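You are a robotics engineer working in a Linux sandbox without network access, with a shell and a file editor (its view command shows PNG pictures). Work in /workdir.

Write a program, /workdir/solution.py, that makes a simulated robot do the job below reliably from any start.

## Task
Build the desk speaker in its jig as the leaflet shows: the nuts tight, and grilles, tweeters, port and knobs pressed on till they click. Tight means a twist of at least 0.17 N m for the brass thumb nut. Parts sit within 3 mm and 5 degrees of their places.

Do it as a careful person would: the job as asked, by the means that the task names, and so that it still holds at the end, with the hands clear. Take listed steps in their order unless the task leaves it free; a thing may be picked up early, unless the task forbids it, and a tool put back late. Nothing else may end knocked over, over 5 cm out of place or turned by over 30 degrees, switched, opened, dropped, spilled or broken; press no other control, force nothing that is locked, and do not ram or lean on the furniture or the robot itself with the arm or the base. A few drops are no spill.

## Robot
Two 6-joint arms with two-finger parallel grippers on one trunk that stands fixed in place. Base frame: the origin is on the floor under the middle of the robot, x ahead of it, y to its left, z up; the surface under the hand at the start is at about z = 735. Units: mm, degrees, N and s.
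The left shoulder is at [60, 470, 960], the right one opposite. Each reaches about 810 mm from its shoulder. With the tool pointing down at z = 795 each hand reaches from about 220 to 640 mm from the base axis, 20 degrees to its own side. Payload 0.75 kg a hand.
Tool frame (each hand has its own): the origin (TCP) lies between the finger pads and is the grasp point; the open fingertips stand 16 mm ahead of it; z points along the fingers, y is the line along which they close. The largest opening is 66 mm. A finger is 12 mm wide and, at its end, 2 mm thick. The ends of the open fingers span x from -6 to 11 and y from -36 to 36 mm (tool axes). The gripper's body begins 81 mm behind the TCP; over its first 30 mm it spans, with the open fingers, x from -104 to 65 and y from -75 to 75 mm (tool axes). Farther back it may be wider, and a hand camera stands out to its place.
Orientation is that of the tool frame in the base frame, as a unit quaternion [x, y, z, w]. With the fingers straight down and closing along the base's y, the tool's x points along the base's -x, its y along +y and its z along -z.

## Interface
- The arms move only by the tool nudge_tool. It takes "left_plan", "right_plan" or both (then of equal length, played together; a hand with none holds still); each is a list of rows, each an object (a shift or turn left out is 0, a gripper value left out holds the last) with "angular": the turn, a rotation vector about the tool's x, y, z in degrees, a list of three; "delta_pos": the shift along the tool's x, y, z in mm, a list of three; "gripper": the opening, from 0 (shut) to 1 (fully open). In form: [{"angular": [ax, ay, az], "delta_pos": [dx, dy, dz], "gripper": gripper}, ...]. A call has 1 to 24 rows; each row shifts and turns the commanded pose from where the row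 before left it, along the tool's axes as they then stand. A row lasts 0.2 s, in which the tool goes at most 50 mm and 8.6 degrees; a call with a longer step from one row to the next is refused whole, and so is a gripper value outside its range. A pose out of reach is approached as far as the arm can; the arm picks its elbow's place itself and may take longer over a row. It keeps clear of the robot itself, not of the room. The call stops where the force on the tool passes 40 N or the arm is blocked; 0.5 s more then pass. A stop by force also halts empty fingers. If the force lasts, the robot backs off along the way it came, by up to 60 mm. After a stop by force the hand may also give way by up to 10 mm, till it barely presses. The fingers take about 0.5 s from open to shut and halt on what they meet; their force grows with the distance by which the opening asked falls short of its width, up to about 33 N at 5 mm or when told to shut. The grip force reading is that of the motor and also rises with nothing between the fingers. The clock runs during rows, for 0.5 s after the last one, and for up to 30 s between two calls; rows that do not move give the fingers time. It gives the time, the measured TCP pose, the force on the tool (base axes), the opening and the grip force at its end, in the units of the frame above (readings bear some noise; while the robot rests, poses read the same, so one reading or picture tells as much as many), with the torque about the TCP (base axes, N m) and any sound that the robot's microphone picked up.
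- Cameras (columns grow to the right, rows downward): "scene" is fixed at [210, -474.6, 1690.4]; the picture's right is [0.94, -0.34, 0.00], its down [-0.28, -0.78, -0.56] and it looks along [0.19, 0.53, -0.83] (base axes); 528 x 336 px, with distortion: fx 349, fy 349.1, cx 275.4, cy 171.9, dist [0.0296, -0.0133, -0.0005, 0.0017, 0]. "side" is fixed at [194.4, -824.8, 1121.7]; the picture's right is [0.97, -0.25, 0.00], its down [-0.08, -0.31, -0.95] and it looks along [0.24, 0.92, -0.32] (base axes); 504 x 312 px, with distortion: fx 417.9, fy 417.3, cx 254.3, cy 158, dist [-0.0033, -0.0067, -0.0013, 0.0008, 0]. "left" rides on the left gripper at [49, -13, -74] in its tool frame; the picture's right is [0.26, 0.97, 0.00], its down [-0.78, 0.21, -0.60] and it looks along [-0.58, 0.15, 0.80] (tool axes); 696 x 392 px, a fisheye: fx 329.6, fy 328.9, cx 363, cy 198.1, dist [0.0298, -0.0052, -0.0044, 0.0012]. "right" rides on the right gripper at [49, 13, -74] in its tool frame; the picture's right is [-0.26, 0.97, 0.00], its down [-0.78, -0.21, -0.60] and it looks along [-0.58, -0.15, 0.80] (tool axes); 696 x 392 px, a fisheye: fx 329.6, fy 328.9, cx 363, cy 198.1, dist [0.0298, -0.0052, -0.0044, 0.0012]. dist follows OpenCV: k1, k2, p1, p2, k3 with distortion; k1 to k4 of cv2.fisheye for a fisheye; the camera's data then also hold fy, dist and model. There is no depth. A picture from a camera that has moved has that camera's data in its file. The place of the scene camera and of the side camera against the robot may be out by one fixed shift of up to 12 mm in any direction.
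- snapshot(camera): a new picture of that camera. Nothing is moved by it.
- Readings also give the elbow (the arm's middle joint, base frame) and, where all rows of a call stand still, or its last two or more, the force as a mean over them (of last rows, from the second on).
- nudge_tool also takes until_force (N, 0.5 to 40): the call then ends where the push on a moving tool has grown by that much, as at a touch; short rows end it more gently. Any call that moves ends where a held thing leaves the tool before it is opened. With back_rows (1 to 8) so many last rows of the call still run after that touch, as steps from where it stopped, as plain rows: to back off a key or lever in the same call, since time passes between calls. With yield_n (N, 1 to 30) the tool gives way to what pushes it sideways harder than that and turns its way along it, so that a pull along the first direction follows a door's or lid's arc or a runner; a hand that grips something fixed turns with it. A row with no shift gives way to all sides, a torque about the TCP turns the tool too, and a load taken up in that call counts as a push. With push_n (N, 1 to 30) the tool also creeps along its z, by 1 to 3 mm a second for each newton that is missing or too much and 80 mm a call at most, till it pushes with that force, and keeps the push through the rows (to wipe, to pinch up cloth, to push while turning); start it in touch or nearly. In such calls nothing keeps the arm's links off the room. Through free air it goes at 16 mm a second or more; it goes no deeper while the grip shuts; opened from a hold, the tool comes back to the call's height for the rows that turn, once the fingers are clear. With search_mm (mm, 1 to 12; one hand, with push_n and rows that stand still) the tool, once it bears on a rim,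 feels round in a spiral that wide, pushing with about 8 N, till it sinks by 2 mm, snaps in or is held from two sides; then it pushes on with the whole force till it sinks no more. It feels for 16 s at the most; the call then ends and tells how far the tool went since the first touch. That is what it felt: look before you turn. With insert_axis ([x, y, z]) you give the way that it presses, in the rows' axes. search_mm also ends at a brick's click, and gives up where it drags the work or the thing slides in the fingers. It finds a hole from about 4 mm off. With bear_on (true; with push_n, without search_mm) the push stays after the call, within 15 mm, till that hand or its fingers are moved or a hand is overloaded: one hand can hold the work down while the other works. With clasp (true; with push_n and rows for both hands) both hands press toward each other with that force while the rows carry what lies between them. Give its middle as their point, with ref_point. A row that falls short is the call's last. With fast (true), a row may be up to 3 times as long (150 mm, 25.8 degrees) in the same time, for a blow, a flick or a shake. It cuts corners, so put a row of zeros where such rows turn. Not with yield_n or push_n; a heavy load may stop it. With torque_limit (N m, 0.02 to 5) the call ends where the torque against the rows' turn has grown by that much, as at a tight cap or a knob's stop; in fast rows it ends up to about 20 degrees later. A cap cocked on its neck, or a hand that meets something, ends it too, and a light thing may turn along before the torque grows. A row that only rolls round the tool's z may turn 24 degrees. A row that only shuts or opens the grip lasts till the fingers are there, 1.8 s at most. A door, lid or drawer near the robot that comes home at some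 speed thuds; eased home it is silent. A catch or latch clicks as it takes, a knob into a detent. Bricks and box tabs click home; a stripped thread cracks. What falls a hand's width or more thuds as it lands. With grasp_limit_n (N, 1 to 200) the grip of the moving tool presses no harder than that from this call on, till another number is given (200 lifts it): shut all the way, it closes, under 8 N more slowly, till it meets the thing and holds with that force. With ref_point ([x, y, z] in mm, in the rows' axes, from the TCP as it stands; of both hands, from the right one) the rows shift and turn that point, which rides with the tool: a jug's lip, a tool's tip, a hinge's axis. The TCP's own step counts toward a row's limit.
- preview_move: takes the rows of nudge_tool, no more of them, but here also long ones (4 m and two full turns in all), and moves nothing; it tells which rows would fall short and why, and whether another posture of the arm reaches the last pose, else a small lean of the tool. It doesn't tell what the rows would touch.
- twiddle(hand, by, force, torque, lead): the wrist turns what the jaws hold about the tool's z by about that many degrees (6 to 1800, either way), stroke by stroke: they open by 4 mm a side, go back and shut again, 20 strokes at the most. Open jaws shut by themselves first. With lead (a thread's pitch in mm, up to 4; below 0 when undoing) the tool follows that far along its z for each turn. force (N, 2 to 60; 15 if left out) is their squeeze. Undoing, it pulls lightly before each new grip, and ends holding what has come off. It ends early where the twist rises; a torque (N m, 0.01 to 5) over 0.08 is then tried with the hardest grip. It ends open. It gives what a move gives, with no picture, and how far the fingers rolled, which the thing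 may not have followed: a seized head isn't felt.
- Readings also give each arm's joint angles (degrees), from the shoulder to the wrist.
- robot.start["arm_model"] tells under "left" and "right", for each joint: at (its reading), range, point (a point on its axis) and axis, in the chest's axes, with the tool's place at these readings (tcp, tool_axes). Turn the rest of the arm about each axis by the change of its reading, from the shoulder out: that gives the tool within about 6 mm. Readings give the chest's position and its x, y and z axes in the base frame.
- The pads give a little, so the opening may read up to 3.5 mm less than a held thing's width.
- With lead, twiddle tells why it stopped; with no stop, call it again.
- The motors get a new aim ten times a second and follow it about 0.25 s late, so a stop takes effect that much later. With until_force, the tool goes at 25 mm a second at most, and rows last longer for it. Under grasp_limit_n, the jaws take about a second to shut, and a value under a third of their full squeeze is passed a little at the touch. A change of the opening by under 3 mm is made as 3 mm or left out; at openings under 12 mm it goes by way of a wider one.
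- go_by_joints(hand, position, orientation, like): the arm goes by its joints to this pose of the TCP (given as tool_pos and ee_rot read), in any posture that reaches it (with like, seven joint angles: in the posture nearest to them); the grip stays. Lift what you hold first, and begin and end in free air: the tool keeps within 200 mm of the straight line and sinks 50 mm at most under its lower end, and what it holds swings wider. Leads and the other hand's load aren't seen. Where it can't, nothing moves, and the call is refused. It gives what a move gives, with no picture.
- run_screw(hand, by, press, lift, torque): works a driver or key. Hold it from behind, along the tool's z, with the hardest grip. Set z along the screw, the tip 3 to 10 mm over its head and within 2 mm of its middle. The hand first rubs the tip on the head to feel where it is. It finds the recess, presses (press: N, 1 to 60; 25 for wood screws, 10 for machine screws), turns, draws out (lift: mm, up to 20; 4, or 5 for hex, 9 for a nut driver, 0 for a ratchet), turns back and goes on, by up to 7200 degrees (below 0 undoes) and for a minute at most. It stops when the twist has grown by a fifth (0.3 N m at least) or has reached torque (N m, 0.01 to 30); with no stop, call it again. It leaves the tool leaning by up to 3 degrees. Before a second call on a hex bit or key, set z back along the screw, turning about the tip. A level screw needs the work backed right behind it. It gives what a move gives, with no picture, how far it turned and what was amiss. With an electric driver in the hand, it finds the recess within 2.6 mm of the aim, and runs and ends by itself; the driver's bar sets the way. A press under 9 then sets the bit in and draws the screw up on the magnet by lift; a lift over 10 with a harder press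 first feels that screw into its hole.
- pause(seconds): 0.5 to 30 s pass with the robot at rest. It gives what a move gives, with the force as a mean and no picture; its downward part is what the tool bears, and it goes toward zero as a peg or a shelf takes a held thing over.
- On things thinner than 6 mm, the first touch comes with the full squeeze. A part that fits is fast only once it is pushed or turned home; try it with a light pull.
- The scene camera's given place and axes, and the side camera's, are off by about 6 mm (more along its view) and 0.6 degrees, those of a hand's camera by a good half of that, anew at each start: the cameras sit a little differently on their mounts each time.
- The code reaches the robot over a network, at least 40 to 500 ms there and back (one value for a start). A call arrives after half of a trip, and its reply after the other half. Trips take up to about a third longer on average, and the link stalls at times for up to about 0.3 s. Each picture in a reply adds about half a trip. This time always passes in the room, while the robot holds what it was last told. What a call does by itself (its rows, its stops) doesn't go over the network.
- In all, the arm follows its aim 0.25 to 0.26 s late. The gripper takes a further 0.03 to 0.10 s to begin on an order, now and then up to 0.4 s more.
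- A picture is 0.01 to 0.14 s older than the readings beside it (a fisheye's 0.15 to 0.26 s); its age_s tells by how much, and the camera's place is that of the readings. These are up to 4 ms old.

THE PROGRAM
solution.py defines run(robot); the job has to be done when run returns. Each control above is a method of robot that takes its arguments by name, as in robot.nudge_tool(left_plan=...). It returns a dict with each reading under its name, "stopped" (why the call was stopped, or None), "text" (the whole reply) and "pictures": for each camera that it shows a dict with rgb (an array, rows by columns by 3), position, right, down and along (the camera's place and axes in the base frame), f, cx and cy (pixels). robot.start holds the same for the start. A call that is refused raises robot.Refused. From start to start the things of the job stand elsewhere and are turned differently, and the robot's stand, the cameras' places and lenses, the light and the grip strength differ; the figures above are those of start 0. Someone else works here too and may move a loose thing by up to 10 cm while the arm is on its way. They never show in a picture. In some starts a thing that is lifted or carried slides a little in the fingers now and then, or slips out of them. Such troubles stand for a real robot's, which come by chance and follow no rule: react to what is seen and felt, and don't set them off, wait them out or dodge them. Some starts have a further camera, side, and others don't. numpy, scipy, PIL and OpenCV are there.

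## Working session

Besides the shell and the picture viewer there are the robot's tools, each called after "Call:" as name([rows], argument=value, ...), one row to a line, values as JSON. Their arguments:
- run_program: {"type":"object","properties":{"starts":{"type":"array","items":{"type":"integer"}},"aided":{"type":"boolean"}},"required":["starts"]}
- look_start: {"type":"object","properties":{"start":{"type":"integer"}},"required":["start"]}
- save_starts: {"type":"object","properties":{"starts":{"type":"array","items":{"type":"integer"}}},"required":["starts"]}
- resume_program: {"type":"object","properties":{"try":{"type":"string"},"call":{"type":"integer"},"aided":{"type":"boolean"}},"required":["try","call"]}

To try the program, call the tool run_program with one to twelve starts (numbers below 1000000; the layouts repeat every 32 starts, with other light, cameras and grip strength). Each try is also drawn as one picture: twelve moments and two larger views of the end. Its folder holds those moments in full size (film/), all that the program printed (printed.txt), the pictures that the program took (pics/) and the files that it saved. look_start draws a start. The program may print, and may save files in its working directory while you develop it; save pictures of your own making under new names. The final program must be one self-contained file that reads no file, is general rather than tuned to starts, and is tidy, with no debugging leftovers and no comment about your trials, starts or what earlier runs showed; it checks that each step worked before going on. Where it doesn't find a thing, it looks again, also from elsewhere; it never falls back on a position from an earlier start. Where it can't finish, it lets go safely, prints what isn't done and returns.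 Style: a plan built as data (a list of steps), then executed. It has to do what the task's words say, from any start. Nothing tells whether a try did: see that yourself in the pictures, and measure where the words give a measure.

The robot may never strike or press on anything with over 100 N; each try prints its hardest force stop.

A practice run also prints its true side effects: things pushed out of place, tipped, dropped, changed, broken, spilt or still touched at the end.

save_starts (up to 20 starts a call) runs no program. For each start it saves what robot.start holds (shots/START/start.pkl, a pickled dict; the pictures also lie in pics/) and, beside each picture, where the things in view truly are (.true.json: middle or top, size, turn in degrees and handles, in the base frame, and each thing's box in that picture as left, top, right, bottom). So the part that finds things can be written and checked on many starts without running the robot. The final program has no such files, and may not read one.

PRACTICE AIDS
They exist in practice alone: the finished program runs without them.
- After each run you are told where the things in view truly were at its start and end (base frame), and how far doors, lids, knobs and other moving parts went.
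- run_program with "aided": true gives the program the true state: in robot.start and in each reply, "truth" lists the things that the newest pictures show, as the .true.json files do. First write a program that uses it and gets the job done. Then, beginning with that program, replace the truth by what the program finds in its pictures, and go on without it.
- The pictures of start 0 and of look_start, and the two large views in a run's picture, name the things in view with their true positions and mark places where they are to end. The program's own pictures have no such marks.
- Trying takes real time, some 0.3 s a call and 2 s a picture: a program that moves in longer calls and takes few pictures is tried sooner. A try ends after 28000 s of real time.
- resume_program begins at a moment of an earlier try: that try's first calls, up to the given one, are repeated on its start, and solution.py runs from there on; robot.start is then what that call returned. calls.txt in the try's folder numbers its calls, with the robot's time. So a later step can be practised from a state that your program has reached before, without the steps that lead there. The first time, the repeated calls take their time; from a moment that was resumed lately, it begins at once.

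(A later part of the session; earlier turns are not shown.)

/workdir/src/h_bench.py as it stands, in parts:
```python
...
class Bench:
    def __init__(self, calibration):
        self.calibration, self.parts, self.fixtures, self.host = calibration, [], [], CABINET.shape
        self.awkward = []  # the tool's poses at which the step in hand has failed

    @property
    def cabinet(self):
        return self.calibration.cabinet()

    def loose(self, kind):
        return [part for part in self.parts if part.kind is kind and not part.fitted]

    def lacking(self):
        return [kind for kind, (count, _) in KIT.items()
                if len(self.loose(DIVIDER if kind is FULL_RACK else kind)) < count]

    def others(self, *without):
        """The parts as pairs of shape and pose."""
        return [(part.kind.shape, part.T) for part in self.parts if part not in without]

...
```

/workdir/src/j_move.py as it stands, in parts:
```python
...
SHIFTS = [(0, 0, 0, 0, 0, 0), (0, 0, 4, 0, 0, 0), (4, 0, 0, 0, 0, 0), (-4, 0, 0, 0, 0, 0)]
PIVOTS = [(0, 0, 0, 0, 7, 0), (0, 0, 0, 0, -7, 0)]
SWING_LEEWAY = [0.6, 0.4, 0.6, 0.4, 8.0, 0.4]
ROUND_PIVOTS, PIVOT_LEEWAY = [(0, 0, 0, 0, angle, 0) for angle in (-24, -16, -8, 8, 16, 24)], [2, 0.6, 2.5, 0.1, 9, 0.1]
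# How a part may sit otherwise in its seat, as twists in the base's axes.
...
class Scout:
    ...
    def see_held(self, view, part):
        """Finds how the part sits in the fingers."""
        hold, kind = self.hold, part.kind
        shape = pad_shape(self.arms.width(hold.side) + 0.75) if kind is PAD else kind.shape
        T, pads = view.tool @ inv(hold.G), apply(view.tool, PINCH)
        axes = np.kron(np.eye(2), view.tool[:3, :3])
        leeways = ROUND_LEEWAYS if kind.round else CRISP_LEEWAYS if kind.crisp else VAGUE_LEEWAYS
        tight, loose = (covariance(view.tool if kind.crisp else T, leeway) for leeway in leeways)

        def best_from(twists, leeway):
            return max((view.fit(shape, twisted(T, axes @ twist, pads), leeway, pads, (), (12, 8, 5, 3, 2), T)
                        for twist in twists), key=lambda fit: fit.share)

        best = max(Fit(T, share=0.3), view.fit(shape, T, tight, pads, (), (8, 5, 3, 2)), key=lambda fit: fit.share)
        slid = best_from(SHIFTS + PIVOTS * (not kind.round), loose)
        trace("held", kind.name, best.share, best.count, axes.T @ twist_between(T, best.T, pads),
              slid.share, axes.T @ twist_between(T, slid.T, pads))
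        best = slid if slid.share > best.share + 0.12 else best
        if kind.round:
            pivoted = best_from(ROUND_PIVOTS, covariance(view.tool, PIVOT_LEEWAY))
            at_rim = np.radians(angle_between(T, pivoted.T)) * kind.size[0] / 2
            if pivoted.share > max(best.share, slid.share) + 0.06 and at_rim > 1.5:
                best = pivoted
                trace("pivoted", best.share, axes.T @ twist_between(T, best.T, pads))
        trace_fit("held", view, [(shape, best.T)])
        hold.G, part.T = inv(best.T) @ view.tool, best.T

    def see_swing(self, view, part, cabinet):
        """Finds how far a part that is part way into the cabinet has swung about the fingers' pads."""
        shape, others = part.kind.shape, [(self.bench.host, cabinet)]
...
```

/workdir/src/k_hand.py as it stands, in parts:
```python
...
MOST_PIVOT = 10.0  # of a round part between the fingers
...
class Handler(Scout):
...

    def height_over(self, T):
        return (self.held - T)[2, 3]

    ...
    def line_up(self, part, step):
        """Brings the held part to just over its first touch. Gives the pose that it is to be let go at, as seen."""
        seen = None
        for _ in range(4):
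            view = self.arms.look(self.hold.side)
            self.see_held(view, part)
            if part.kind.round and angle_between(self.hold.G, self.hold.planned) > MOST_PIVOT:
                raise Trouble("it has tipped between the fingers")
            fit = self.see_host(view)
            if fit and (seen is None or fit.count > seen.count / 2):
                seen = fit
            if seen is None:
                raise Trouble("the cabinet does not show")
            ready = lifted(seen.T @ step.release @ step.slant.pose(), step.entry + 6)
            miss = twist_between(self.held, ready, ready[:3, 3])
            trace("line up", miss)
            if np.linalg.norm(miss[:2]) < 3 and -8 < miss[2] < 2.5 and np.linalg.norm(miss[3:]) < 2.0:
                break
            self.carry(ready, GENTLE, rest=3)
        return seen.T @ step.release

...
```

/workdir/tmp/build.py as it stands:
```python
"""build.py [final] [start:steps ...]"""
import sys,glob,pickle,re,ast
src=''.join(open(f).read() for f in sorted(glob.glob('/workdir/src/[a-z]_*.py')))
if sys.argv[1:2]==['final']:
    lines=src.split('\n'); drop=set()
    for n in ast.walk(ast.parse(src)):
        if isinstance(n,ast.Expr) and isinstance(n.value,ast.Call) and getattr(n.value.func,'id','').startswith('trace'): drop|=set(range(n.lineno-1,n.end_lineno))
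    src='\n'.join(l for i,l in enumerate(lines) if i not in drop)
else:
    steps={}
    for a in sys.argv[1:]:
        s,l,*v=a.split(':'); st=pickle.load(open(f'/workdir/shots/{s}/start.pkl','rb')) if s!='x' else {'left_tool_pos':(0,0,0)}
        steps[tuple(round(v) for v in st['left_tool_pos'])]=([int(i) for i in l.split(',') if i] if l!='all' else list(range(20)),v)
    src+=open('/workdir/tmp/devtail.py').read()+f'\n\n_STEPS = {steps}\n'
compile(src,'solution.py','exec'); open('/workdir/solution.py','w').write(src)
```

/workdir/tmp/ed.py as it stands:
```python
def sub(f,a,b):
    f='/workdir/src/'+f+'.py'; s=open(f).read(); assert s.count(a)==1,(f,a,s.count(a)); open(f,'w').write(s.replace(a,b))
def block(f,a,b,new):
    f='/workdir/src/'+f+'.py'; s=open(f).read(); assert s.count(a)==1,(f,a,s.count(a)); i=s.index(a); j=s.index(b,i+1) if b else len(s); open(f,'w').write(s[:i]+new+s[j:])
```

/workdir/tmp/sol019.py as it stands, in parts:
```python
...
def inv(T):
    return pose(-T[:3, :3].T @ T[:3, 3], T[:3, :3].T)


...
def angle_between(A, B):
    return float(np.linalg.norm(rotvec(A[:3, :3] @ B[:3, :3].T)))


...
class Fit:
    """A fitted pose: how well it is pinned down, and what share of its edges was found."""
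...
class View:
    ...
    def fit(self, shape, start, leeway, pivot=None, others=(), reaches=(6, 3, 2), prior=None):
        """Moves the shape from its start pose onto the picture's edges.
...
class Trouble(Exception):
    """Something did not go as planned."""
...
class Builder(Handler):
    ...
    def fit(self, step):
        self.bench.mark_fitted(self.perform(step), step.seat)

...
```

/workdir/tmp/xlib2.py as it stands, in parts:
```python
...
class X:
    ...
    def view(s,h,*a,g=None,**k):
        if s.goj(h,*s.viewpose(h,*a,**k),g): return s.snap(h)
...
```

```bash
cd /workdir/tmp; cat > e6.py <<'E'
exec(open('ed.py').read())
sub('j_move','''ROUND_PIVOTS, PIVOT_LEEWAY = [(0, 0, 0, 0, angle, 0) for angle in (-24, -16, -8, 8, 16, 24)], [2, 0.6, 2.5, 0.1, 9, 0.1]''',
'''ROUND_PIVOTS, PIVOT_LEEWAY = [(0, 0, 0, 0, angle, 0) for angle in range(-40, 41, 8) if angle], [2, 0.6, 2.5, 0.1, 9, 0.1]''')
sub('j_move','''"""Finds how the part sits in the fingers."""''','''"""Finds how the part sits in the fingers. Gives the share of its edges that show."""''')
sub('j_move','''        best = max(Fit(T, share=0.3), view.fit(shape, T, tight, pads, (), (8, 5, 3, 2)), key=lambda fit: fit.share)
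        slid = best_from(SHIFTS + PIVOTS * (not kind.round), loose)
''','''        kept = view.fit(shape, T, tight, pads, (), (8, 5, 3, 2))
        best = max(Fit(T, share=0.3), kept, key=lambda fit: fit.share)
        slid = best_from(SHIFTS + PIVOTS * (not kind.round), loose)
''')
sub('j_move','''        hold.G, part.T = inv(best.T) @ view.tool, best.T

    def see_swing''','''        hold.G, part.T = inv(best.T) @ view.tool, best.T
        return best.share if best.count else kept.share

    def see_swing''')
sub('k_hand','''            self.see_held(view, part)
            if part.kind.round and angle_between(self.hold.G, self.hold.planned) > MOST_PIVOT:
                raise Trouble("it has tipped between the fingers")
''','''            shown = self.see_held(view, part)
            if part.kind.round and (shown < 0.2 or self.tipped):
                raise Trouble("it has tipped between the fingers")
''')
sub('k_hand','''    def height_over(self, T):''','''    @property
    def tipped(self):
        """Whether a round part has turned between the fingers, or shows so much deeper in them as it then does."""
        hold = self.hold
        return angle_between(hold.G, hold.planned) > MOST_PIVOT or (inv(hold.planned) - inv(hold.G))[2, 3] > 6

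    def height_over(self, T):''')
E
python e6.py; python h1.py | awk '$NF<0.35 || /019_start2 |019_start19/ || NR==1' | cut -c1-140; python build.py; (time python mock.py 3) 2>&1 | tail -8
```

```text
374 [0.41 0.51 0.69 0.83]
019_start2    333 nut      p 32 sh 0.93 new [-2.9  2.7  0.1] old [-3.1  3.1  0.1] true tilt 2 est 0 0.9180327868852459
019_start2    349 nut      p 32 sh 0.74 new [  0.5  -8.1 -56.9] old [-3.1  3.1  0.1] true tilt 37 est 55 0.75
019_start2    351 nut      p 32 sh 0.76 new [  0.7  -8.3 -57.1] old [-3.1  3.1  0.1] true tilt 39 est 57 0.7735849056603774
019_start2    353 nut      p 32 sh 0.77 new [  0.3  -7.8 -57.3] old [-3.1  3.1  0.1] true tilt 40 est 58 0.7659574468085106
019_start2    355 nut      p 32 sh 0.74 new [  0.3  -7.9 -57.1] old [-3.1  3.1  0.1] true tilt 40 est 57 0.7547169811320755
019_start2    371 nut      p 32 sh 0.72 new [ -0.1  -9.1 -57.5] old [-3.1  3.1  0.1] true tilt 37 est 56 0.6923076923076923
019_start2    373 nut      p 32 sh 0.72 new [ -0.1  -9.  -57.2] old [-3.1  3.1  0.1] true tilt 38 est 58 0.7115384615384616
019_start2    393 nut      p 32 sh 0.98 new [ -1.1  -7.5 -30.8] old [ -1.6  -6.7 -30.8] true tilt 31 est 31 0.9824561403508771
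019_start19   440 knob     p 24 sh 0.68 new [ 2.3 -6.2  0. ] old [ 2.3 -6.2  0. ] true tilt None est 0 0.6756756756756757
019_start19   458 knob     p 24 sh 0.58 new [ 3.1 -8.5  0. ] old [ 3.  -8.4  0. ] true tilt None est 1 0.5833333333333334
019_start19   460 knob     p 24 sh 0.61 new [ 3.4 -9.1  0. ] old [ 3.4 -9.1  0. ] true tilt None est 0 0.6111111111111112
019_start19   475 knob     p 24 sh 0.67 new [  4.7  -2.1 -47.6] old [  3.9 -11.7   0. ] true tilt None est 47 0.7027027027027027
019_start19   477 knob     p 24 sh 0.51 new [  4.1 -12.3   0.1] old [  4.  -12.    0.1] true tilt None est 0 0.5588235294117647
019_start19   514 knob     p 24 sh 0.14 new [  4.  -12.    0.1] old [  4.  -12.    0.1] true tilt None est 0 0.19444444444444445
tweeter [ 38.47 -77.9   68.2 ] -119.9 0.0
port [-25.11   0.22  43.3 ] -30.1 0.0
knob [39.65 15.9  79.7 ] -29.9 0.0
knob [ 39.41 -15.9   79.7 ] 120.0 0.0

real	3m57.222s
user	5m22.977s
sys	0m14.783s
```

```bash
cd /workdir/tmp; python build.py; rm -rf ../src_020; cp -r ../src ../src_020; cp ../solution.py sol020.py; tail -3 ../solution.py; grep -n "^_STEPS" ../solution.py | cut -c1-200
```

```text
_STEPS = {}
2851:_STEPS = {}
```

Call:
run_program(starts=[66,70,72,74,75,76,78,79,81,82,85,88], aided=true)

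```text
start 66: the program ran to its end; ended at 2269 s after 1003 calls; force stops 0; side effects: none; picture: runs/020_start66/film.png
truly, at the start (base frame, mm): battery pack middle [338.0, 158.0, 744.0], turned 105.0 degrees; control amplifier middle [370.0, 28.0, 775.0], turned -17.0 degrees; ply divider middle [598.0, 335.0, 770.0], turned -90.0 degrees; damping pad middle [621.0, 547.0, 749.0], turned -29.0 degrees; ply divider middle [642.0, 335.0, 770.0], turned -90.0 degrees; damping pad middle [615.0, 444.0, 749.0], turned -81.0 degrees; front baffle middle [460.0, 408.0, 759.0], turned -90.0 degrees; full range driver middle [334.0, -217.0, 751.0], turned 80.0 degrees; full range driver middle [584.0, -315.0, 751.0], turned 88.0 degrees; brass thumb nut middle [646.0, 79.0, 741.0], turned 171.0 degrees; brass thumb nut middle [418.0, 156.0, 741.0], turned 8.0 degrees; brass thumb nut middle [469.0, -174.0, 741.0], turned 83.0 degrees; brass thumb nut middle [396.0, -267.0, 741.0], turned 4.0 degrees; driver grille middle [609.0, -122.0, 742.0], turned 170.0 degrees; driver grille middle [366.0, -338.0, 742.0], turned -122.0 degrees; small tweeter middle [470.0, -102.0, 747.0], turned -143.0 degrees
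truly, at the end (base frame, mm): battery pack middle [503.0, 79.0, 753.0], turned -90.0 degrees; control amplifier middle [560.0, 79.0, 784.0], turned -90.0 degrees; ply divider middle [529.0, 37.0, 774.0], turned 0.0 degrees; damping pad middle [530.0, 163.0, 758.0], turned -91.0 degrees; ply divider middle [529.0, 121.0, 774.0], turned 0.0 degrees; damping pad middle [532.0, 9.0, 758.0], turned 89.0 degrees; front baffle middle [529.0, 79.0, 809.0], turned -90.0 degrees; full range driver middle [511.0, 1.0, 807.0], turned 169.0 degrees; full range driver middle [511.0, 157.0, 807.0], turned 163.0 degrees; brass thumb nut middle [479.0, 199.0, 820.0], turned 76.0 degrees; brass thumb nut middle [479.0, -41.0, 820.0], turned -167.0 degrees; brass thumb nut middle [579.0, -41.0, 820.0], turned -120.0 degrees; driver grille middle [511.0, 1.0, 822.0], turned 152.0 degrees; driver grille middle [511.0, 157.0, 822.0], turned -62.0 degrees; small tweeter middle [567.0, 1.0, 814.0], turned 143.0 degrees; small tweeter middle [567.0, 157.0, 814.0], turned -62.0 degrees
the pad is out of reach
robot 2269 s, real 2759 s, 1003 calls

start 70: the program ran to its end; ended at 2751 s after 1216 calls; force stops 0; side effects: none; picture: runs/020_start70/film.png
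truly, at the start (base frame, mm): battery pack middle [336.0, 148.0, 744.0], turned 89.0 degrees; control amplifier middle [394.0, 58.0, 775.0], turned 143.0 degrees; ply divider middle [598.0, 285.0, 770.0], turned -90.0 degrees; damping pad middle [590.0, 486.0, 749.0], turned -34.0 degrees; ply divider middle [642.0, 285.0, 770.0], turned -90.0 degrees; damping pad middle [631.0, 392.0, 749.0], turned -87.0 degrees; front baffle middle [460.0, 358.0, 759.0], turned -90.0 degrees; full range driver middle [324.0, -67.0, 751.0], turned 68.0 degrees; full range driver middle [406.0, -430.0, 751.0], turned 124.0 degrees; brass thumb nut middle [401.0, -250.0, 741.0], turned -57.0 degrees; brass thumb nut middle [397.0, 170.0, 741.0], turned -166.0 degrees; brass thumb nut middle [354.0, -287.0, 741.0], turned -81.0 degrees; brass thumb nut middle [587.0, -218.0, 741.0], turned 28.0 degrees; driver grille middle [509.0, -177.0, 742.0], turned 114.0 degrees; driver grille middle [608.0, -472.0, 742.0], turned -117.0 degrees; small tweeter middle [643.0, -65.0, 747.0], turned 64.0 degrees
truly, at the end (base frame, mm): battery pack middle [505.0, 31.0, 753.0], turned -90.0 degrees; control amplifier middle [561.0, 31.0, 784.0], turned -89.0 degrees; ply divider middle [530.0, 72.0, 774.0], turned 0.0 degrees; damping pad middle [529.0, 113.0, 758.0], turned -91.0 degrees; ply divider middle [531.0, -12.0, 774.0], turned 0.0 degrees; damping pad middle [533.0, -52.0, 758.0], turned 92.0 degrees; front baffle middle [660.0, 7.0, 776.0], turned -90.0 degrees; full range driver middle [510.0, 109.0, 787.0], turned 75.0 degrees; full range driver middle [406.0, -430.0, 751.0], turned 124.0 degrees; brass thumb nut middle [481.0, -90.0, 822.0], turned -96.0 degrees; brass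 thumb nut middle [479.0, 150.0, 820.0], turned -38.0 degrees; brass thumb nut middle [585.0, -50.0, 756.0], turned 93.0 degrees; brass thumb nut middle [579.0, 151.0, 820.0], turned 97.0 degrees; driver grille middle [509.0, -177.0, 742.0], turned 114.0 degrees; driver grille middle [608.0, -472.0, 742.0], turned -117.0 degrees; small tweeter middle [646.0, -158.0, 747.0], turned 65.0 degrees
no baffle is to be seen
the nut is out of reach
the nut is out of reach
kind, near)
           ~~~~~~~~~~~~~^^^^^^^^^^^^
  File "solution.py", line 1933, in look_for
    first, part = self.glance(kind, point, 170, turn, 170)
                  ~~~~~~~~~~~^^^^^^^^^^^^^^^^^^^^^^^^^^^^^
  File "solution.py", line 1918, in glance
    view = self.arms.look(side)
  File "solution.py", line 1226, in look
    return HandView(self.calibration, side, picture or self.snapshot(side), self.given[side], self.width(side))
                                                       ~~~~~~~~~~~~~^^^^^^
  File "solution.py", line 1221, in snapshot
    return self.robot.snapshot(camera=side)["pictures"][side]
           ~~~~~~~~~~~~~~~~~~~^^^^^^^^^^^^^
  File "solution.py", line 2763, in call
    if _STATE["time"] > _STATE.get("limit", 2750): raise RuntimeError("time limit")
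                                                   ^^^^^^^^^^^^^^^^^^^^^^^^^^^^^^^^
RuntimeError: time limit

robot 2751 s, real 3036 s, 1217 calls

start 72: the program ran to its end; ended at 2135 s after 1003 calls; force stops 0; side effects: none; picture: runs/020_start72/film.png
truly, at the start (base frame, mm): battery pack middle [294.0, 311.0, 744.0], turned -69.0 degrees; control amplifier middle [299.0, 56.0, 775.0], turned -80.0 degrees; ply divider middle [548.0, 285.0, 770.0], turned -90.0 degrees; damping pad middle [580.0, 479.0, 749.0], turned -86.0 degrees; ply divider middle [592.0, 285.0, 770.0], turned -90.0 degrees; damping pad middle [588.0, 402.0, 749.0], turned -89.0 degrees; front baffle middle [410.0, 358.0, 759.0], turned -90.0 degrees; full range driver middle [376.0, -166.0, 751.0], turned -18.0 degrees; full range driver middle [456.0, -466.0, 751.0], turned 104.0 degrees; brass thumb nut middle [296.0, 198.0, 741.0], turned 104.0 degrees; brass thumb nut middle [361.0, 91.0, 741.0], turned -112.0 degrees; brass thumb nut middle [437.0, -371.0, 741.0], turned 17.0 degrees; brass thumb nut middle [602.0, -79.0, 741.0], turned -61.0 degrees; driver grille middle [462.0, -266.0, 742.0], turned 90.0 degrees; driver grille middle [596.0, -348.0, 742.0], turned -151.0 degrees; small tweeter middle [328.0, -447.0, 747.0], turned -134.0 degrees
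truly, at the end (base frame, mm): battery pack middle [453.0, 30.0, 753.0], turned 90.0 degrees; control amplifier middle [511.0, 29.0, 784.0], turned -90.0 degrees; ply divider middle [480.0, -12.0, 774.0], turned 0.0 degrees; damping pad middle [476.0, -54.0, 758.0], turned 89.0 degrees; ply divider middle [479.0, 72.0, 774.0], turned 0.0 degrees; damping pad middle [483.0, 116.0, 758.0], turned -91.0 degrees; front baffle middle [480.0, 30.0, 809.0], turned -90.0 degrees; full range driver middle [462.0, 107.0, 807.0], turned 10.0 degrees; full range driver middle [463.0, -48.0, 807.0], turned 172.0 degrees; brass thumb nut middle [529.0, 150.0, 820.0], turned -156.0 degrees; brass thumb nut middle [429.0, 149.0, 820.0], turned -63.0 degrees; brass thumb nut middle [430.0, -91.0, 820.0], turned 170.0 degrees; brass thumb nut middle [530.0, -90.0, 820.0], turned -81.0 degrees; driver grille middle [462.0, 108.0, 822.0], turned 135.0 degrees; driver grille middle [462.0, -48.0, 822.0], turned -150.0 degrees; small tweeter middle [518.0, -48.0, 814.0], turned -44.0 degrees
robot 2135 s, real 2668 s, 1003 calls

start 74: the program ran to its end; ended at 2161 s after 1069 calls; force stops 0; side effects: none; picture: runs/020_start74/film.png
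truly, at the start (base frame, mm): battery pack middle [282.0, 215.0, 744.0], turned 180.0 degrees; control amplifier middle [363.0, 77.0, 775.0], turned -64.0 degrees; ply divider middle [548.0, 335.0, 770.0], turned -90.0 degrees; damping pad middle [565.0, 537.0, 749.0], turned 67.0 degrees; ply divider middle [592.0, 335.0, 770.0], turned -90.0 degrees; damping pad middle [571.0, 442.0, 749.0], turned -84.0 degrees; front baffle middle [410.0, 408.0, 759.0], turned -90.0 degrees; full range driver middle [435.0, -113.0, 751.0], turned 100.0 degrees; full range driver middle [453.0, -255.0, 751.0], turned -89.0 degrees; brass thumb nut middle [389.0, -246.0, 741.0], turned -3.0 degrees; brass thumb nut middle [288.0, -84.0, 741.0], turned -23.0 degrees; brass thumb nut middle [318.0, -151.0, 741.0], turned -160.0 degrees; brass thumb nut middle [281.0, -368.0, 741.0], turned 171.0 degrees; driver grille middle [545.0, -383.0, 742.0], turned -8.0 degrees; driver grille middle [432.0, -342.0, 742.0], turned -179.0 degrees; small tweeter middle [569.0, -242.0, 747.0], turned -80.0 degrees
truly, at the end (base frame, mm): battery pack middle [455.0, 78.0, 753.0], turned 90.0 degrees; control amplifier middle [512.0, 79.0, 784.0], turned -90.0 degrees; ply divider middle [481.0, 37.0, 774.0], turned 0.0 degrees; damping pad middle [480.0, 164.0, 758.0], turned 91.0 degrees; ply divider middle [481.0, 121.0, 774.0], turned 0.0 degrees; damping pad middle [484.0, -6.0, 758.0], turned 91.0 degrees; front baffle middle [480.0, 79.0, 809.0], turned -90.0 degrees; full range driver middle [462.0, 158.0, 807.0], turned 81.0 degrees; full range driver middle [463.0, 2.0, 807.0], turned 2.0 degrees; brass thumb nut middle [430.0, -41.0, 820.0], turned 119.0 degrees; brass thumb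 nut middle [430.0, 199.0, 820.0], turned 98.0 degrees; brass thumb nut middle [530.0, 199.0, 820.0], turned -142.0 degrees; brass thumb nut middle [530.0, -41.0, 820.0], turned 53.0 degrees; driver grille middle [462.0, 157.0, 822.0], turned 53.0 degrees; driver grille middle [463.0, 1.0, 822.0], turned 106.0 degrees; small tweeter middle [518.0, 158.0, 814.0], turned 40.0 degrees
robot 2161 s, real 2727 s, 1069 calls

start 75: the program ran to its end; ended at 1658 s after 860 calls; force stops 0; side effects: none; picture: runs/020_start75/film.png
truly, at the start (base frame, mm): battery pack middle [318.0, 103.0, 744.0], turned 1.0 degrees; control amplifier middle [288.0, 13.0, 775.0], turned -175.0 degrees; ply divider middle [548.0, 335.0, 770.0], turned -90.0 degrees; damping pad middle [549.0, 531.0, 749.0], turned -177.0 degrees; ply divider middle [592.0, 335.0, 770.0], turned -90.0 degrees; damping pad middle [567.0, 442.0, 749.0], turned -96.0 degrees; front baffle middle [410.0, 408.0, 759.0], turned -90.0 degrees; full range driver middle [362.0, -205.0, 751.0], turned -64.0 degrees; full range driver middle [316.0, -114.0, 751.0], turned 24.0 degrees; brass thumb nut middle [352.0, -280.0, 741.0], turned -119.0 degrees; brass thumb nut middle [362.0, -47.0, 741.0], turned -139.0 degrees; brass thumb nut middle [391.0, -118.0, 741.0], turned -77.0 degrees; brass thumb nut middle [463.0, -307.0, 741.0], turned -134.0 degrees; driver grille middle [596.0, -364.0, 742.0], turned 27.0 degrees; driver grille middle [535.0, -265.0, 742.0], turned -176.0 degrees; small tweeter middle [595.0, 23.0, 747.0], turned 1.0 degrees
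truly, at the end (base frame, mm): battery pack middle [453.0, 80.0, 753.0], turned -90.0 degrees; control amplifier middle [510.0, 79.0, 784.0], turned -91.0 degrees; ply divider middle [479.0, 37.0, 774.0], turned 0.0 degrees; damping pad middle [479.0, 164.0, 758.0], turned 91.0 degrees; ply divider middle [479.0, 122.0, 774.0], turned 0.0 degrees; damping pad middle [481.0, -5.0, 758.0], turned 90.0 degrees; front baffle middle [479.0, 79.0, 809.0], turned -90.0 degrees; full range driver middle [462.0, 0.0, 807.0], turned 30.0 degrees; full range driver middle [462.0, 156.0, 807.0], turned 10.0 degrees; brass thumb nut middle [524.0, -50.0, 823.0], turned -72.0 degrees; brass thumb nut middle [429.0, 199.0, 820.0], turned -62.0 degrees; brass thumb nut middle [529.0, 199.0, 820.0], turned 86.0 degrees; brass thumb nut middle [429.0, -41.0, 820.0], turned -19.0 degrees; driver grille middle [462.0, 1.0, 822.0], turned 12.0 degrees; driver grille middle [461.0, 157.0, 822.0], turned -126.0 degrees; small tweeter middle [517.0, 157.0, 814.0], turned -11.0 degrees
the nut is out of reach
robot 1658 s, real 2241 s, 860 calls

start 76: the program ran to its end; ended at 2035 s after 1013 calls; force stops 0; side effects: none; picture: runs/020_start76/film.png
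truly, at the start (base frame, mm): battery pack middle [397.0, -185.0, 744.0], turned 24.0 degrees; control amplifier middle [299.0, 304.0, 775.0], turned 85.0 degrees; ply divider middle [548.0, 285.0, 770.0], turned -90.0 degrees; damping pad middle [581.0, 474.0, 749.0], turned 78.0 degrees; ply divider middle [592.0, 285.0, 770.0], turned -90.0 degrees; damping pad middle [580.0, 389.0, 749.0], turned -83.0 degrees; front baffle middle [410.0, 358.0, 759.0], turned -90.0 degrees; full range driver middle [547.0, -164.0, 751.0], turned 16.0 degrees; full range driver middle [449.0, -449.0, 751.0], turned 73.0 degrees; brass thumb nut middle [583.0, 114.0, 741.0], turned -122.0 degrees; brass thumb nut middle [290.0, -198.0, 741.0], turned -105.0 degrees; brass thumb nut middle [590.0, 56.0, 741.0], turned -76.0 degrees; brass thumb nut middle [544.0, -342.0, 741.0], turned -28.0 degrees; driver grille middle [316.0, -19.0, 742.0], turned -163.0 degrees; driver grille middle [526.0, -267.0, 742.0], turned 172.0 degrees; small tweeter middle [311.0, -308.0, 747.0], turned -104.0 degrees
truly, at the end (base frame, mm): battery pack middle [454.0, 29.0, 753.0], turned 90.0 degrees; control amplifier middle [511.0, 29.0, 784.0], turned -90.0 degrees; ply divider middle [480.0, -13.0, 774.0], turned 0.0 degrees; damping pad middle [479.0, 114.0, 758.0], turned 90.0 degrees; ply divider middle [480.0, 71.0, 774.0], turned 0.0 degrees; damping pad middle [480.0, -56.0, 758.0], turned 90.0 degrees; front baffle middle [479.0, 29.0, 809.0], turned -90.0 degrees; full range driver middle [462.0, 107.0, 807.0], turned 16.0 degrees; full range driver middle [461.0, -49.0, 807.0], turned 178.0 degrees; brass thumb nut middle [530.0, -91.0, 820.0], turned 36.0 degrees; brass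 thumb nut middle [430.0, -91.0, 820.0], turned -18.0 degrees; brass thumb nut middle [530.0, 149.0, 820.0], turned -60.0 degrees; brass thumb nut middle [430.0, 149.0, 820.0], turned 124.0 degrees; driver grille middle [461.0, 107.0, 822.0], turned -147.0 degrees; driver grille middle [461.0, -49.0, 822.0], turned -124.0 degrees; small tweeter middle [517.0, -49.0, 814.0], turned 16.0 degrees
robot 2035 s, real 2620 s, 1013 calls

start 78: the program ran to its end; ended at 2009 s after 984 calls; force stops 0; side effects: none; picture: runs/020_start78/film.png
truly, at the start (base frame, mm): battery pack middle [404.0, 293.0, 744.0], turned 171.0 degrees; control amplifier middle [360.0, 140.0, 775.0], turned 30.0 degrees; ply divider middle [548.0, 335.0, 770.0], turned -90.0 degrees; damping pad middle [573.0, 561.0, 749.0], turned 109.0 degrees; ply divider middle [592.0, 335.0, 770.0], turned -90.0 degrees; damping pad middle [547.0, 474.0, 749.0], turned -89.0 degrees; front baffle middle [410.0, 408.0, 759.0], turned -90.0 degrees; full range driver middle [380.0, -107.0, 751.0], turned 165.0 degrees; full range driver middle [298.0, -335.0, 751.0], turned -66.0 degrees; brass thumb nut middle [296.0, -85.0, 741.0], turned 126.0 degrees; brass thumb nut middle [363.0, -314.0, 741.0], turned 6.0 degrees; brass thumb nut middle [262.0, -146.0, 741.0], turned 64.0 degrees; brass thumb nut middle [296.0, 78.0, 741.0], turned -88.0 degrees; driver grille middle [529.0, -131.0, 742.0], turned -114.0 degrees; driver grille middle [562.0, -288.0, 742.0], turned -58.0 degrees; small tweeter middle [339.0, -260.0, 747.0], turned 162.0 degrees
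truly, at the end (base frame, mm): battery pack middle [452.0, 80.0, 753.0], turned 90.0 degrees; control amplifier middle [510.0, 79.0, 784.0], turned -91.0 degrees; ply divider middle [479.0, 37.0, 774.0], turned 0.0 degrees; damping pad middle [476.0, 164.0, 758.0], turned 92.0 degrees; ply divider middle [479.0, 121.0, 774.0], turned 0.0 degrees; damping pad middle [478.0, -6.0, 758.0], turned 90.0 degrees; front baffle middle [478.0, 79.0, 809.0], turned -90.0 degrees; full range driver middle [460.0, 157.0, 807.0], turned 105.0 degrees; full range driver middle [461.0, 1.0, 807.0], turned 69.0 degrees; brass thumb nut middle [529.0, 199.0, 820.0], turned -96.0 degrees; brass thumb nut middle [529.0, -41.0, 820.0], turned 122.0 degrees; brass thumb nut middle [429.0, -41.0, 820.0], turned 140.0 degrees; brass thumb nut middle [429.0, 199.0, 820.0], turned 21.0 degrees; driver grille middle [460.0, 157.0, 822.0], turned -117.0 degrees; driver grille middle [461.0, 1.0, 822.0], turned -85.0 degrees; small tweeter middle [516.0, 157.0, 814.0], turned -92.0 degrees
robot 2009 s, real 2566 s, 984 calls

start 79: the program ran to its end; ended at 2463 s after 1043 calls; force stops 1, the hardest at 44 N; side effects: none; picture: runs/020_start79/film.png
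truly, at the start (base frame, mm): battery pack middle [591.0, 143.0, 744.0], turned 95.0 degrees; control amplifier middle [359.0, 175.0, 775.0], turned -23.0 degrees; ply divider middle [548.0, 335.0, 770.0], turned -90.0 degrees; damping pad middle [578.0, 543.0, 749.0], turned -92.0 degrees; ply divider middle [592.0, 335.0, 770.0], turned -90.0 degrees; damping pad middle [565.0, 438.0, 749.0], turned -88.0 degrees; front baffle middle [410.0, 408.0, 759.0], turned -90.0 degrees; full range driver middle [299.0, -199.0, 751.0], turned 114.0 degrees; full range driver middle [461.0, -228.0, 751.0], turned -55.0 degrees; brass thumb nut middle [323.0, 28.0, 741.0], turned -56.0 degrees; brass thumb nut middle [285.0, 97.0, 741.0], turned 37.0 degrees; brass thumb nut middle [373.0, -24.0, 741.0], turned 136.0 degrees; brass thumb nut middle [311.0, -391.0, 741.0], turned -127.0 degrees; driver grille middle [561.0, -255.0, 742.0], turned 1.0 degrees; driver grille middle [509.0, -380.0, 742.0], turned -158.0 degrees; small tweeter middle [290.0, -335.0, 747.0], turned 29.0 degrees
truly, at the end (base frame, mm): battery pack middle [453.0, 81.0, 753.0], turned 90.0 degrees; control amplifier middle [510.0, 80.0, 784.0], turned -89.0 degrees; ply divider middle [479.0, 38.0, 774.0], turned 0.0 degrees; damping pad middle [478.0, 166.0, 758.0], turned -90.0 degrees; ply divider middle [479.0, 122.0, 774.0], turned 0.0 degrees; damping pad middle [479.0, -5.0, 758.0], turned 89.0 degrees; front baffle middle [479.0, 80.0, 809.0], turned -90.0 degrees; full range driver middle [462.0, 1.0, 807.0], turned -156.0 degrees; full range driver middle [461.0, 157.0, 807.0], turned -27.0 degrees; brass thumb nut middle [429.0, 200.0, 820.0], turned 67.0 degrees; brass thumb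 nut middle [529.0, 200.0, 820.0], turned 163.0 degrees; brass thumb nut middle [429.0, -40.0, 820.0], turned 174.0 degrees; brass thumb nut middle [529.0, -40.0, 820.0], turned 38.0 degrees; driver grille middle [461.0, 158.0, 822.0], turned 44.0 degrees; driver grille middle [461.0, 2.0, 822.0], turned 155.0 degrees; small tweeter middle [517.0, 2.0, 814.0], turned 138.0 degrees
robot 2463 s, real 2945 s, 1043 calls

start 81: the program ran to its end; ended at 1907 s after 959 calls; force stops 0; side effects: none; picture: runs/020_start81/film.png
truly, at the start (base frame, mm): battery pack middle [400.0, -66.0, 744.0], turned -128.0 degrees; control amplifier middle [410.0, 107.0, 775.0], turned -109.0 degrees; ply divider middle [598.0, 285.0, 770.0], turned -90.0 degrees; damping pad middle [590.0, 490.0, 749.0], turned -97.0 degrees; ply divider middle [642.0, 285.0, 770.0], turned -90.0 degrees; damping pad middle [615.0, 393.0, 749.0], turned -98.0 degrees; front baffle middle [460.0, 358.0, 759.0], turned -90.0 degrees; full range driver middle [465.0, -294.0, 751.0], turned -9.0 degrees; full range driver middle [405.0, -454.0, 751.0], turned 156.0 degrees; brass thumb nut middle [636.0, -310.0, 741.0], turned -134.0 degrees; brass thumb nut middle [584.0, -437.0, 741.0], turned 47.0 degrees; brass thumb nut middle [542.0, -375.0, 741.0], turned 153.0 degrees; driver grille middle [624.0, -226.0, 742.0], turned 30.0 degrees; driver grille middle [364.0, -283.0, 742.0], turned 95.0 degrees; small tweeter middle [658.0, -83.0, 747.0], turned 12.0 degrees; small tweeter middle [544.0, -227.0, 747.0], turned 37.0 degrees
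truly, at the end (base frame, mm): battery pack middle [503.0, 30.0, 753.0], turned -90.0 degrees; control amplifier middle [560.0, 29.0, 784.0], turned -90.0 degrees; ply divider middle [529.0, -13.0, 774.0], turned 0.0 degrees; damping pad middle [529.0, 115.0, 758.0], turned -89.0 degrees; ply divider middle [529.0, 72.0, 774.0], turned 0.0 degrees; damping pad middle [530.0, -55.0, 758.0], turned 91.0 degrees; front baffle middle [529.0, 29.0, 809.0], turned -90.0 degrees; full range driver middle [512.0, 106.0, 807.0], turned 36.0 degrees; full range driver middle [512.0, -49.0, 807.0], turned -67.0 degrees; brass thumb nut middle [479.0, 149.0, 820.0], turned -154.0 degrees; brass thumb nut middle [579.0, -90.0, 820.0], turned -49.0 degrees; brass thumb nut middle [479.0, -91.0, 820.0], turned -177.0 degrees; brass thumb nut middle [579.0, 150.0, 820.0], turned -156.0 degrees; driver grille middle [512.0, -49.0, 822.0], turned 46.0 degrees; driver grille middle [511.0, 107.0, 822.0], turned 81.0 degrees; small tweeter middle [568.0, -49.0, 814.0], turned -16.0 degrees
robot 1907 s, real 2413 s, 959 calls

start 82: the program ran to its end; ended at 1691 s after 846 calls; force stops 0; side effects: none; picture: runs/020_start82/film.png
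truly, at the start (base frame, mm): battery pack middle [299.0, 113.0, 744.0], turned 156.0 degrees; control amplifier middle [360.0, -70.0, 775.0], turned 92.0 degrees; ply divider middle [548.0, 235.0, 770.0], turned -90.0 degrees; damping pad middle [549.0, 451.0, 749.0], turned -117.0 degrees; ply divider middle [592.0, 235.0, 770.0], turned -90.0 degrees; damping pad middle [536.0, 362.0, 749.0], turned -85.0 degrees; front baffle middle [410.0, 308.0, 759.0], turned -90.0 degrees; full range driver middle [301.0, -267.0, 751.0], turned 174.0 degrees; full range driver middle [523.0, -368.0, 751.0], turned 120.0 degrees; brass thumb nut middle [374.0, -243.0, 741.0], turned -89.0 degrees; brass thumb nut middle [395.0, -342.0, 741.0], turned -175.0 degrees; brass thumb nut middle [377.0, -174.0, 741.0], turned -68.0 degrees; brass thumb nut middle [274.0, -60.0, 741.0], turned 149.0 degrees; driver grille middle [552.0, -225.0, 742.0], turned -120.0 degrees; driver grille middle [448.0, -252.0, 742.0], turned 97.0 degrees; small tweeter middle [285.0, 0.0, 747.0], turned 139.0 degrees
truly, at the end (base frame, mm): battery pack middle [453.0, -21.0, 753.0], turned -90.0 degrees; control amplifier middle [511.0, -21.0, 784.0], turned -90.0 degrees; ply divider middle [479.0, 21.0, 774.0], turned 0.0 degrees; damping pad middle [480.0, 63.0, 758.0], turned -90.0 degrees; ply divider middle [479.0, -62.0, 774.0], turned 0.0 degrees; damping pad middle [477.0, -106.0, 758.0], turned 89.0 degrees; front baffle middle [479.0, -21.0, 809.0], turned -90.0 degrees; full range driver middle [461.0, -98.0, 807.0], turned 173.0 degrees; full range driver middle [462.0, 57.0, 807.0], turned 120.0 degrees; brass thumb nut middle [430.0, -141.0, 820.0], turned -3.0 degrees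; brass thumb nut middle [530.0, -141.0, 820.0], turned -82.0 degrees; brass thumb nut middle [529.0, 99.0, 820.0], turned 33.0 degrees; brass thumb nut middle [429.0, 99.0, 820.0], turned -103.0 degrees; driver grille middle [462.0, 57.0, 822.0], turned -150.0 degrees; driver grille middle [461.0, -99.0, 822.0], turned 112.0 degrees; small tweeter middle [518.0, 57.0, 814.0], turned -130.0 degrees
robot 1691 s, real 2257 s, 846 calls

start 85: the program ran to its end; ended at 2752 s after 1404 calls; force stops 0; side effects: none; picture: runs/020_start85/film.png
truly, at the start (base frame, mm): battery pack middle [292.0, 120.0, 744.0], turned -111.0 degrees; control amplifier middle [357.0, 29.0, 775.0], turned -101.0 degrees; ply divider middle [548.0, 185.0, 770.0], turned -90.0 degrees; damping pad middle [549.0, 398.0, 749.0], turned -92.0 degrees; ply divider middle [592.0, 185.0, 770.0], turned -90.0 degrees; damping pad middle [549.0, 319.0, 749.0], turned -107.0 degrees; front baffle middle [410.0, 258.0, 759.0], turned -90.0 degrees; full range driver middle [323.0, -436.0, 751.0], turned -110.0 degrees; full range driver middle [421.0, -389.0, 751.0], turned 6.0 degrees; brass thumb nut middle [308.0, -140.0, 741.0], turned 155.0 degrees; brass thumb nut middle [599.0, -56.0, 741.0], turned 18.0 degrees; brass thumb nut middle [369.0, -123.0, 741.0], turned 33.0 degrees; brass thumb nut middle [601.0, -250.0, 741.0], turned 158.0 degrees; driver grille middle [388.0, -534.0, 742.0], turned 81.0 degrees; driver grille middle [408.0, -271.0, 742.0], turned 126.0 degrees; small tweeter middle [611.0, -573.0, 747.0], turned -76.0 degrees
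truly, at the end (base frame, mm): battery pack middle [455.0, -69.0, 753.0], turned -91.0 degrees; control amplifier middle [512.0, -69.0, 784.0], turned -90.0 degrees; ply divider middle [481.0, -111.0, 774.0], turned 0.0 degrees; damping pad middle [480.0, 16.0, 758.0], turned -89.0 degrees; ply divider middle [481.0, -27.0, 774.0], turned 0.0 degrees; damping pad middle [486.0, -155.0, 758.0], turned 91.0 degrees; front baffle middle [481.0, -70.0, 809.0], turned -90.0 degrees; full range driver middle [323.0, -436.0, 751.0], turned -110.0 degrees; full range driver middle [421.0, -389.0, 751.0], turned 6.0 degrees; brass thumb nut middle [531.0, 51.0, 820.0], turned -140.0 degrees; brass thumb nut middle [431.0, 51.0, 820.0], turned 101.0 degrees; brass thumb nut middle [431.0, -189.0, 820.0], turned 131.0 degrees; brass thumb nut middle [531.0, -190.0, 820.0], turned 158.0 degrees; driver grille middle [388.0, -534.0, 742.0], turned 81.0 degrees; driver grille middle [408.0, -271.0, 742.0], turned 126.0 degrees; small tweeter middle [611.0, -573.0, 747.0], turned -76.0 degrees
se(part, lifted(step.seat, height), missed)
              ~~~~~~~~~~~~~^^^^^^^^^^^^^^^^^^^^^^^^^^^^^^^^^^^^^^^^^
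  File "solution.py", line 2515, in nut_rise
    seen = self.see_seated(self.arms.look(self.hold.side), part, seat)
                           ~~~~~~~~~~~~~~^^^^^^^^^^^^^^^^
  File "solution.py", line 1226, in look
    return HandView(self.calibration, side, picture or self.snapshot(side), self.given[side], self.width(side))
                                                       ~~~~~~~~~~~~~^^^^^^
  File "solution.py", line 1221, in snapshot
    return self.robot.snapshot(camera=side)["pictures"][side]
           ~~~~~~~~~~~~~~~~~~~^^^^^^^^^^^^^
  File "solution.py", line 2763, in call
    if _STATE["time"] > _STATE.get("limit", 2750): raise RuntimeError("time limit")
                                                   ^^^^^^^^^^^^^^^^^^^^^^^^^^^^^^^^
RuntimeError: time limit

robot 2752 s, real 3439 s, 1405 calls

start 88: the program ran to its end; ended at 2751 s after 1356 calls; force stops 1, the hardest at 50 N; side effects: ds driver0 is still touched; picture: runs/020_start88/film.png
truly, at the start (base frame, mm): battery pack middle [327.0, 392.0, 744.0], turned -70.0 degrees; control amplifier middle [401.0, 128.0, 775.0], turned 153.0 degrees; ply divider middle [598.0, 385.0, 770.0], turned -90.0 degrees; damping pad middle [592.0, 583.0, 749.0], turned -120.0 degrees; ply divider middle [642.0, 385.0, 770.0], turned -90.0 degrees; damping pad middle [601.0, 501.0, 749.0], turned -87.0 degrees; front baffle middle [460.0, 458.0, 759.0], turned -90.0 degrees; full range driver middle [387.0, -213.0, 751.0], turned -75.0 degrees; full range driver middle [548.0, -110.0, 751.0], turned 79.0 degrees; brass thumb nut middle [351.0, 298.0, 741.0], turned 73.0 degrees; brass thumb nut middle [367.0, -140.0, 741.0], turned 74.0 degrees; brass thumb nut middle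 [646.0, 74.0, 741.0], turned -82.0 degrees; brass thumb nut middle [479.0, -53.0, 741.0], turned -30.0 degrees; driver grille middle [632.0, -78.0, 742.0], turned 103.0 degrees; driver grille middle [484.0, -222.0, 742.0], turned -151.0 degrees; small tweeter middle [404.0, 10.0, 747.0], turned 42.0 degrees
truly, at the end (base frame, mm): battery pack middle [505.0, 131.0, 753.0], turned -90.0 degrees; control amplifier middle [562.0, 131.0, 784.0], turned -89.0 degrees; ply divider middle [531.0, 88.0, 774.0], turned 0.0 degrees; damping pad middle [535.0, 48.0, 758.0], turned -89.0 degrees; ply divider middle [531.0, 173.0, 774.0], turned 0.0 degrees; damping pad middle [533.0, 217.0, 758.0], turned -91.0 degrees; front baffle middle [531.0, 130.0, 809.0], turned -90.0 degrees; full range driver middle [340.0, 24.0, 751.0], turned -60.0 degrees; full range driver middle [548.0, -110.0, 751.0], turned 79.0 degrees; brass thumb nut middle [481.0, 251.0, 820.0], turned 180.0 degrees; brass thumb nut middle [558.0, -75.0, 741.0], turned 69.0 degrees; brass thumb nut middle [581.0, 251.0, 820.0], turned 39.0 degrees; brass thumb nut middle [481.0, 11.0, 820.0], turned -69.0 degrees; driver grille middle [632.0, -78.0, 742.0], turned 103.0 degrees; driver grille middle [484.0, -222.0, 742.0], turned -151.0 degrees; small tweeter middle [404.0, 10.0, 747.0], turned 42.0 degrees
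the nut is out of reach
  arms.play(motion.through(sum(paced(arms.path(side, here, lifted(here, height)), GENTLE), [])))
    ~~~~~~~~~^^^^^^^^^^^^^^^^^^^^^^^^^^^^^^^^^^^^^^^^^^^^^^^^^^^^^^^^^^^^^^^^^^^^^^^^^^^^^^^^^^^^^
  File "solution.py", line 1159, in play
    self.call("nudge_tool", **options, **{
    ~~~~~~~~~^^^^^^^^^^^^^^^^^^^^^^^^^^^^^
        motion.side + "_plan": motion.rows[first:first + MOST_ROWS] for motion in motions})
        ^^^^^^^^^^^^^^^^^^^^^^^^^^^^^^^^^^^^^^^^^^^^^^^^^^^^^^^^^^^^^^^^^^^^^^^^^^^^^^^^^^^
  File "solution.py", line 1134, in call
    self.reply = getattr(self.robot, control)(**arguments)
                 ~~~~~~~~~~~~~~~~~~~~~~~~~~~~^^^^^^^^^^^^^
  File "solution.py", line 2763, in call
    if _STATE["time"] > _STATE.get("limit", 2750): raise RuntimeError("time limit")
                                                   ^^^^^^^^^^^^^^^^^^^^^^^^^^^^^^^^
RuntimeError: time limit

robot 2751 s, real 3349 s, 1357 calls
```

```bash
cd /workdir; for s in 66 70 72 74 75 76 78 79 81 82 85 88; do echo "== $s"; grep -E "^[0-9]+ [0-9]+s (LOST|TROUBLE|FAILED|SWEEP)" runs/020_start$s/trace.txt | cut -c1-110; done; cat tmp/t40.py; cat tmp/t63.py
```

```text
== 66
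18 34s SWEEP 1 180.00 [116.6 -51.0] 186.00 [('nut', [644.0, 257.0])]
218 501s TROUBLE pad it sits askew
218 501s FAILED pad the pad is out of reach
386 882s TROUBLE nut it has tipped between the fingers
562 1316s LOST nut it is not where it was
574 1344s LOST nut it is not where it was
== 70
18 35s SWEEP -1 180.00 [114.2 -40.3] 108.00 [('tweeter', [636.0, -160.0])]
326 695s LOST baffle it slipped out of the fingers
453 972s FAILED baffle no baffle is to be seen
669 1525s LOST nut it has fallen off its stud
675 1540s FAILED nut the nut is out of reach
1055 2175s LOST nut it has fallen off its stud
1061 2188s FAILED nut the nut is out of reach
1072 2216s LOST driver it slipped out of the fingers
1102 2287s TROUBLE driver it sits askew
1111 2304s LOST driver the fingers did not get hold of it
== 72
18 33s SWEEP -1 0.00 [123.3 -58.1] 96.00 [('nut', [602.0, -167.0])]
685 1514s LOST driver it slipped out of the fingers
916 1971s TROUBLE tweeter it has tipped between the fingers
== 74
18 30s SWEEP 1 180.00 [131.8 -54.4] 210.00 [('knob', [611.0, 273.0])]
23 72s LOST amplifier it is not where it was
38 110s LOST amplifier it slipped out of the fingers
94 226s TROUBLE amplifier it does not get down behind the cabinet
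441 894s LOST nut it slipped out of the fingers
460 938s LOST nut the fingers did not get hold of it
507 1040s LOST nut it has fallen off its stud
684 1416s LOST nut it has fallen off its stud
== 75
18 30s SWEEP 1 0.00 [115.1 -110.7] 234.00 [('tweeter', [591.0, 252.0])]
50 120s TROUBLE amplifier it does not get down behind the cabinet
572 1155s LOST nut it has fallen off its stud
584 1184s FAILED nut the nut is out of reach
== 76
18 31s SWEEP 1 180.00 [114.2 -23.1] 138.00 [('nut', [594.0, 179.0]), ('nut', [587.0, 202.0])]
230 461s LOST pad the fingers did not get hold of it
== 78
40 108s SWEEP -1 90.00 [120.4 -69.9] 84.00 [('tweeter', [585.0, -111.0])]
110 256s LOST amplifier it is not where it was
166 364s TROUBLE divider it sits askew
372 739s LOST nut it slipped out of the fingers
== 79
18 38s SWEEP 1 180.00 [114.2 -9.13] 102.00 [('battery', [589.0, 234.0])]
481 1172s TROUBLE nut it has tipped between the fingers
524 1270s TROUBLE nut it has tipped between the fingers
== 81
18 30s SWEEP -1 -90.00 [125.6 -64.2] 90.00 [('tweeter', [659.0, -160.0])]
217 427s LOST pad the fingers did not get hold of it
584 1200s TROUBLE nut it has tipped between the fingers
== 82
== 85
18 32s SWEEP -1 0.00 [121.3 63.3] 216.00 [('nut', [602.0, -266.0]), ('nut', [601.0, -290.0])]
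291 592s LOST pad the fingers did not get hold of it
360 709s LOST nut it is not where it was
649 1409s LOST nut it slipped out of the fingers
938 1921s TROUBLE nut it does not get tight
1206 2398s TROUBLE nut it does not get tight
== 88
18 33s SWEEP 1 180.00 [117.6 -106.8] 243.00 [('nut', [651.0, 300.0])]
66 168s LOST battery it is not where it was
463 1024s TROUBLE nut it has tipped between the fingers
1112 2121s TROUBLE nut it does not get tight
1117 2132s LOST nut it is not where it was
1178 2265s LOST nut it has fallen off its stud
1198 2326s LOST nut it is not where it was
1213 2364s LOST nut it is not where it was
1228 2404s LOST nut it is not where it was
1243 2445s LOST nut it is not where it was
1341 2721s FAILED nut the nut is out of reach
import pickle,numpy as np,sys,glob,os
np.set_printoptions(suppress=True,precision=1,linewidth=200)
run=sys.argv[1]; LAY=pickle.load(open('lay.pkl','rb'))
for s in sorted(int(d.split('start')[1]) for d in glob.glob(f'/workdir/runs/{run}_start*') if os.path.isdir(d)):
    L=pickle.load(open(f'/workdir/runs/{run}_start{s}/log.pkl','rb')); n=0; C=LAY[s%32][1][:2,3]; rows=[]
    for e in L:
        if 'name' not in e: continue
        n+=1; T=e.get('reply',{}).get('truth',[])
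        inside=lambda t:abs(t['centre'][1]-C[1])<135 and abs(t['centre'][0]-C[0])<65
        P=sorted([t['centre'] for t in T if 'pad' in t['name'] and t['centre'][2]<762 and inside(t)],key=lambda c:c[1])
        ref=[(np.array([0,np.sign(t['centre'][1]-C[1])*42]),t['centre'][:2]) for t in T if 'divider' in t['name'] and inside(t) and t['centre'][2]<777]
        ref+=[(np.sign(np.array(t['centre'][:2])-C)*(50,120),t['centre'][:2]) for t in T if 'nut' in t['name'] and inside(t) and t['centre'][2]<822]
        yaws=[(t['yaw']+45)%90-45 for t in T if ('divider' in t['name'] or 'baffle' in t['name']) and inside(t) and t['centre'][2]<812]
        if len(P)==2 and len(ref)>=2:
            a=np.array([r[0] for r in ref],float); b=np.array([r[1] for r in ref],float); a0,b0=a.mean(0),b.mean(0); A,B=a-a0,b-b0
            th=np.sum(A[:,0]*B[:,1]-A[:,1]*B[:,0])/(np.sum(A*A)+3000); R=np.array([[1,-th],[th,1]])
            rows.append([n,len(ref),np.degrees(th),*(b0-R@a0-C)]+[v for p,k in zip(P,(-1,1)) for v in R.T@(np.array(p[:2])-b0)+a0-(0,84.5*k)])
    if rows:
        rows=np.array(rows); print('==',s)
        for ch in np.array_split(rows,5): print('  ',ch.mean(0))
"""t63.py RUN_startN: pads relative to the dividers, smoothed, by leg"""
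import pickle,numpy as np,sys,re
np.set_printoptions(suppress=True,precision=1,linewidth=200)
LAY=pickle.load(open('lay.pkl','rb'))
for r in sys.argv[1:]:
    s=int(r.split('start')[1]); C=LAY[s%32][1][:2,3]
    L=[e for e in pickle.load(open(f'/workdir/runs/{r}/log.pkl','rb')) if 'name' in e]
    marks=[(int(l.split()[0]),' '.join(l.split()[2:4]).replace('LEG ','')) for l in open(f'/workdir/runs/{r}/trace.txt') if (' LEG ' in l and 'set_down' not in l) or 'first stroke' in l]
    inside=lambda t:abs(t['centre'][1]-C[1])<135 and abs(t['centre'][0]-C[0])<65
    def rel(n):
        T=L[n].get('reply',{}).get('truth',[]); out=np.full(4,np.nan)
        for t in T:
            if 'pad' in t['name'] and t['centre'][2]<762 and inside(t):
                k=t['centre'][1]>C[1]; out[2*k:2*k+2]=np.array(t['centre'][:2])-C-(0,84.5*(2*k-1))
        return out
    A=np.array([rel(n) for n in range(len(L))]); print('==',r); line=''
    for (m,name),(m2,_) in zip(marks,marks[1:]+[(len(L),'')]):
        seg=A[m:m2]; seg=seg[~np.isnan(seg).all(1)]
        if len(seg) and name not in('pad',): line+=' | %d %s %s'%(m,name.split()[0][:5],' '.join('%.0f'%v for v in np.nanmean(seg[-5:],0)))
    print(line)
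```

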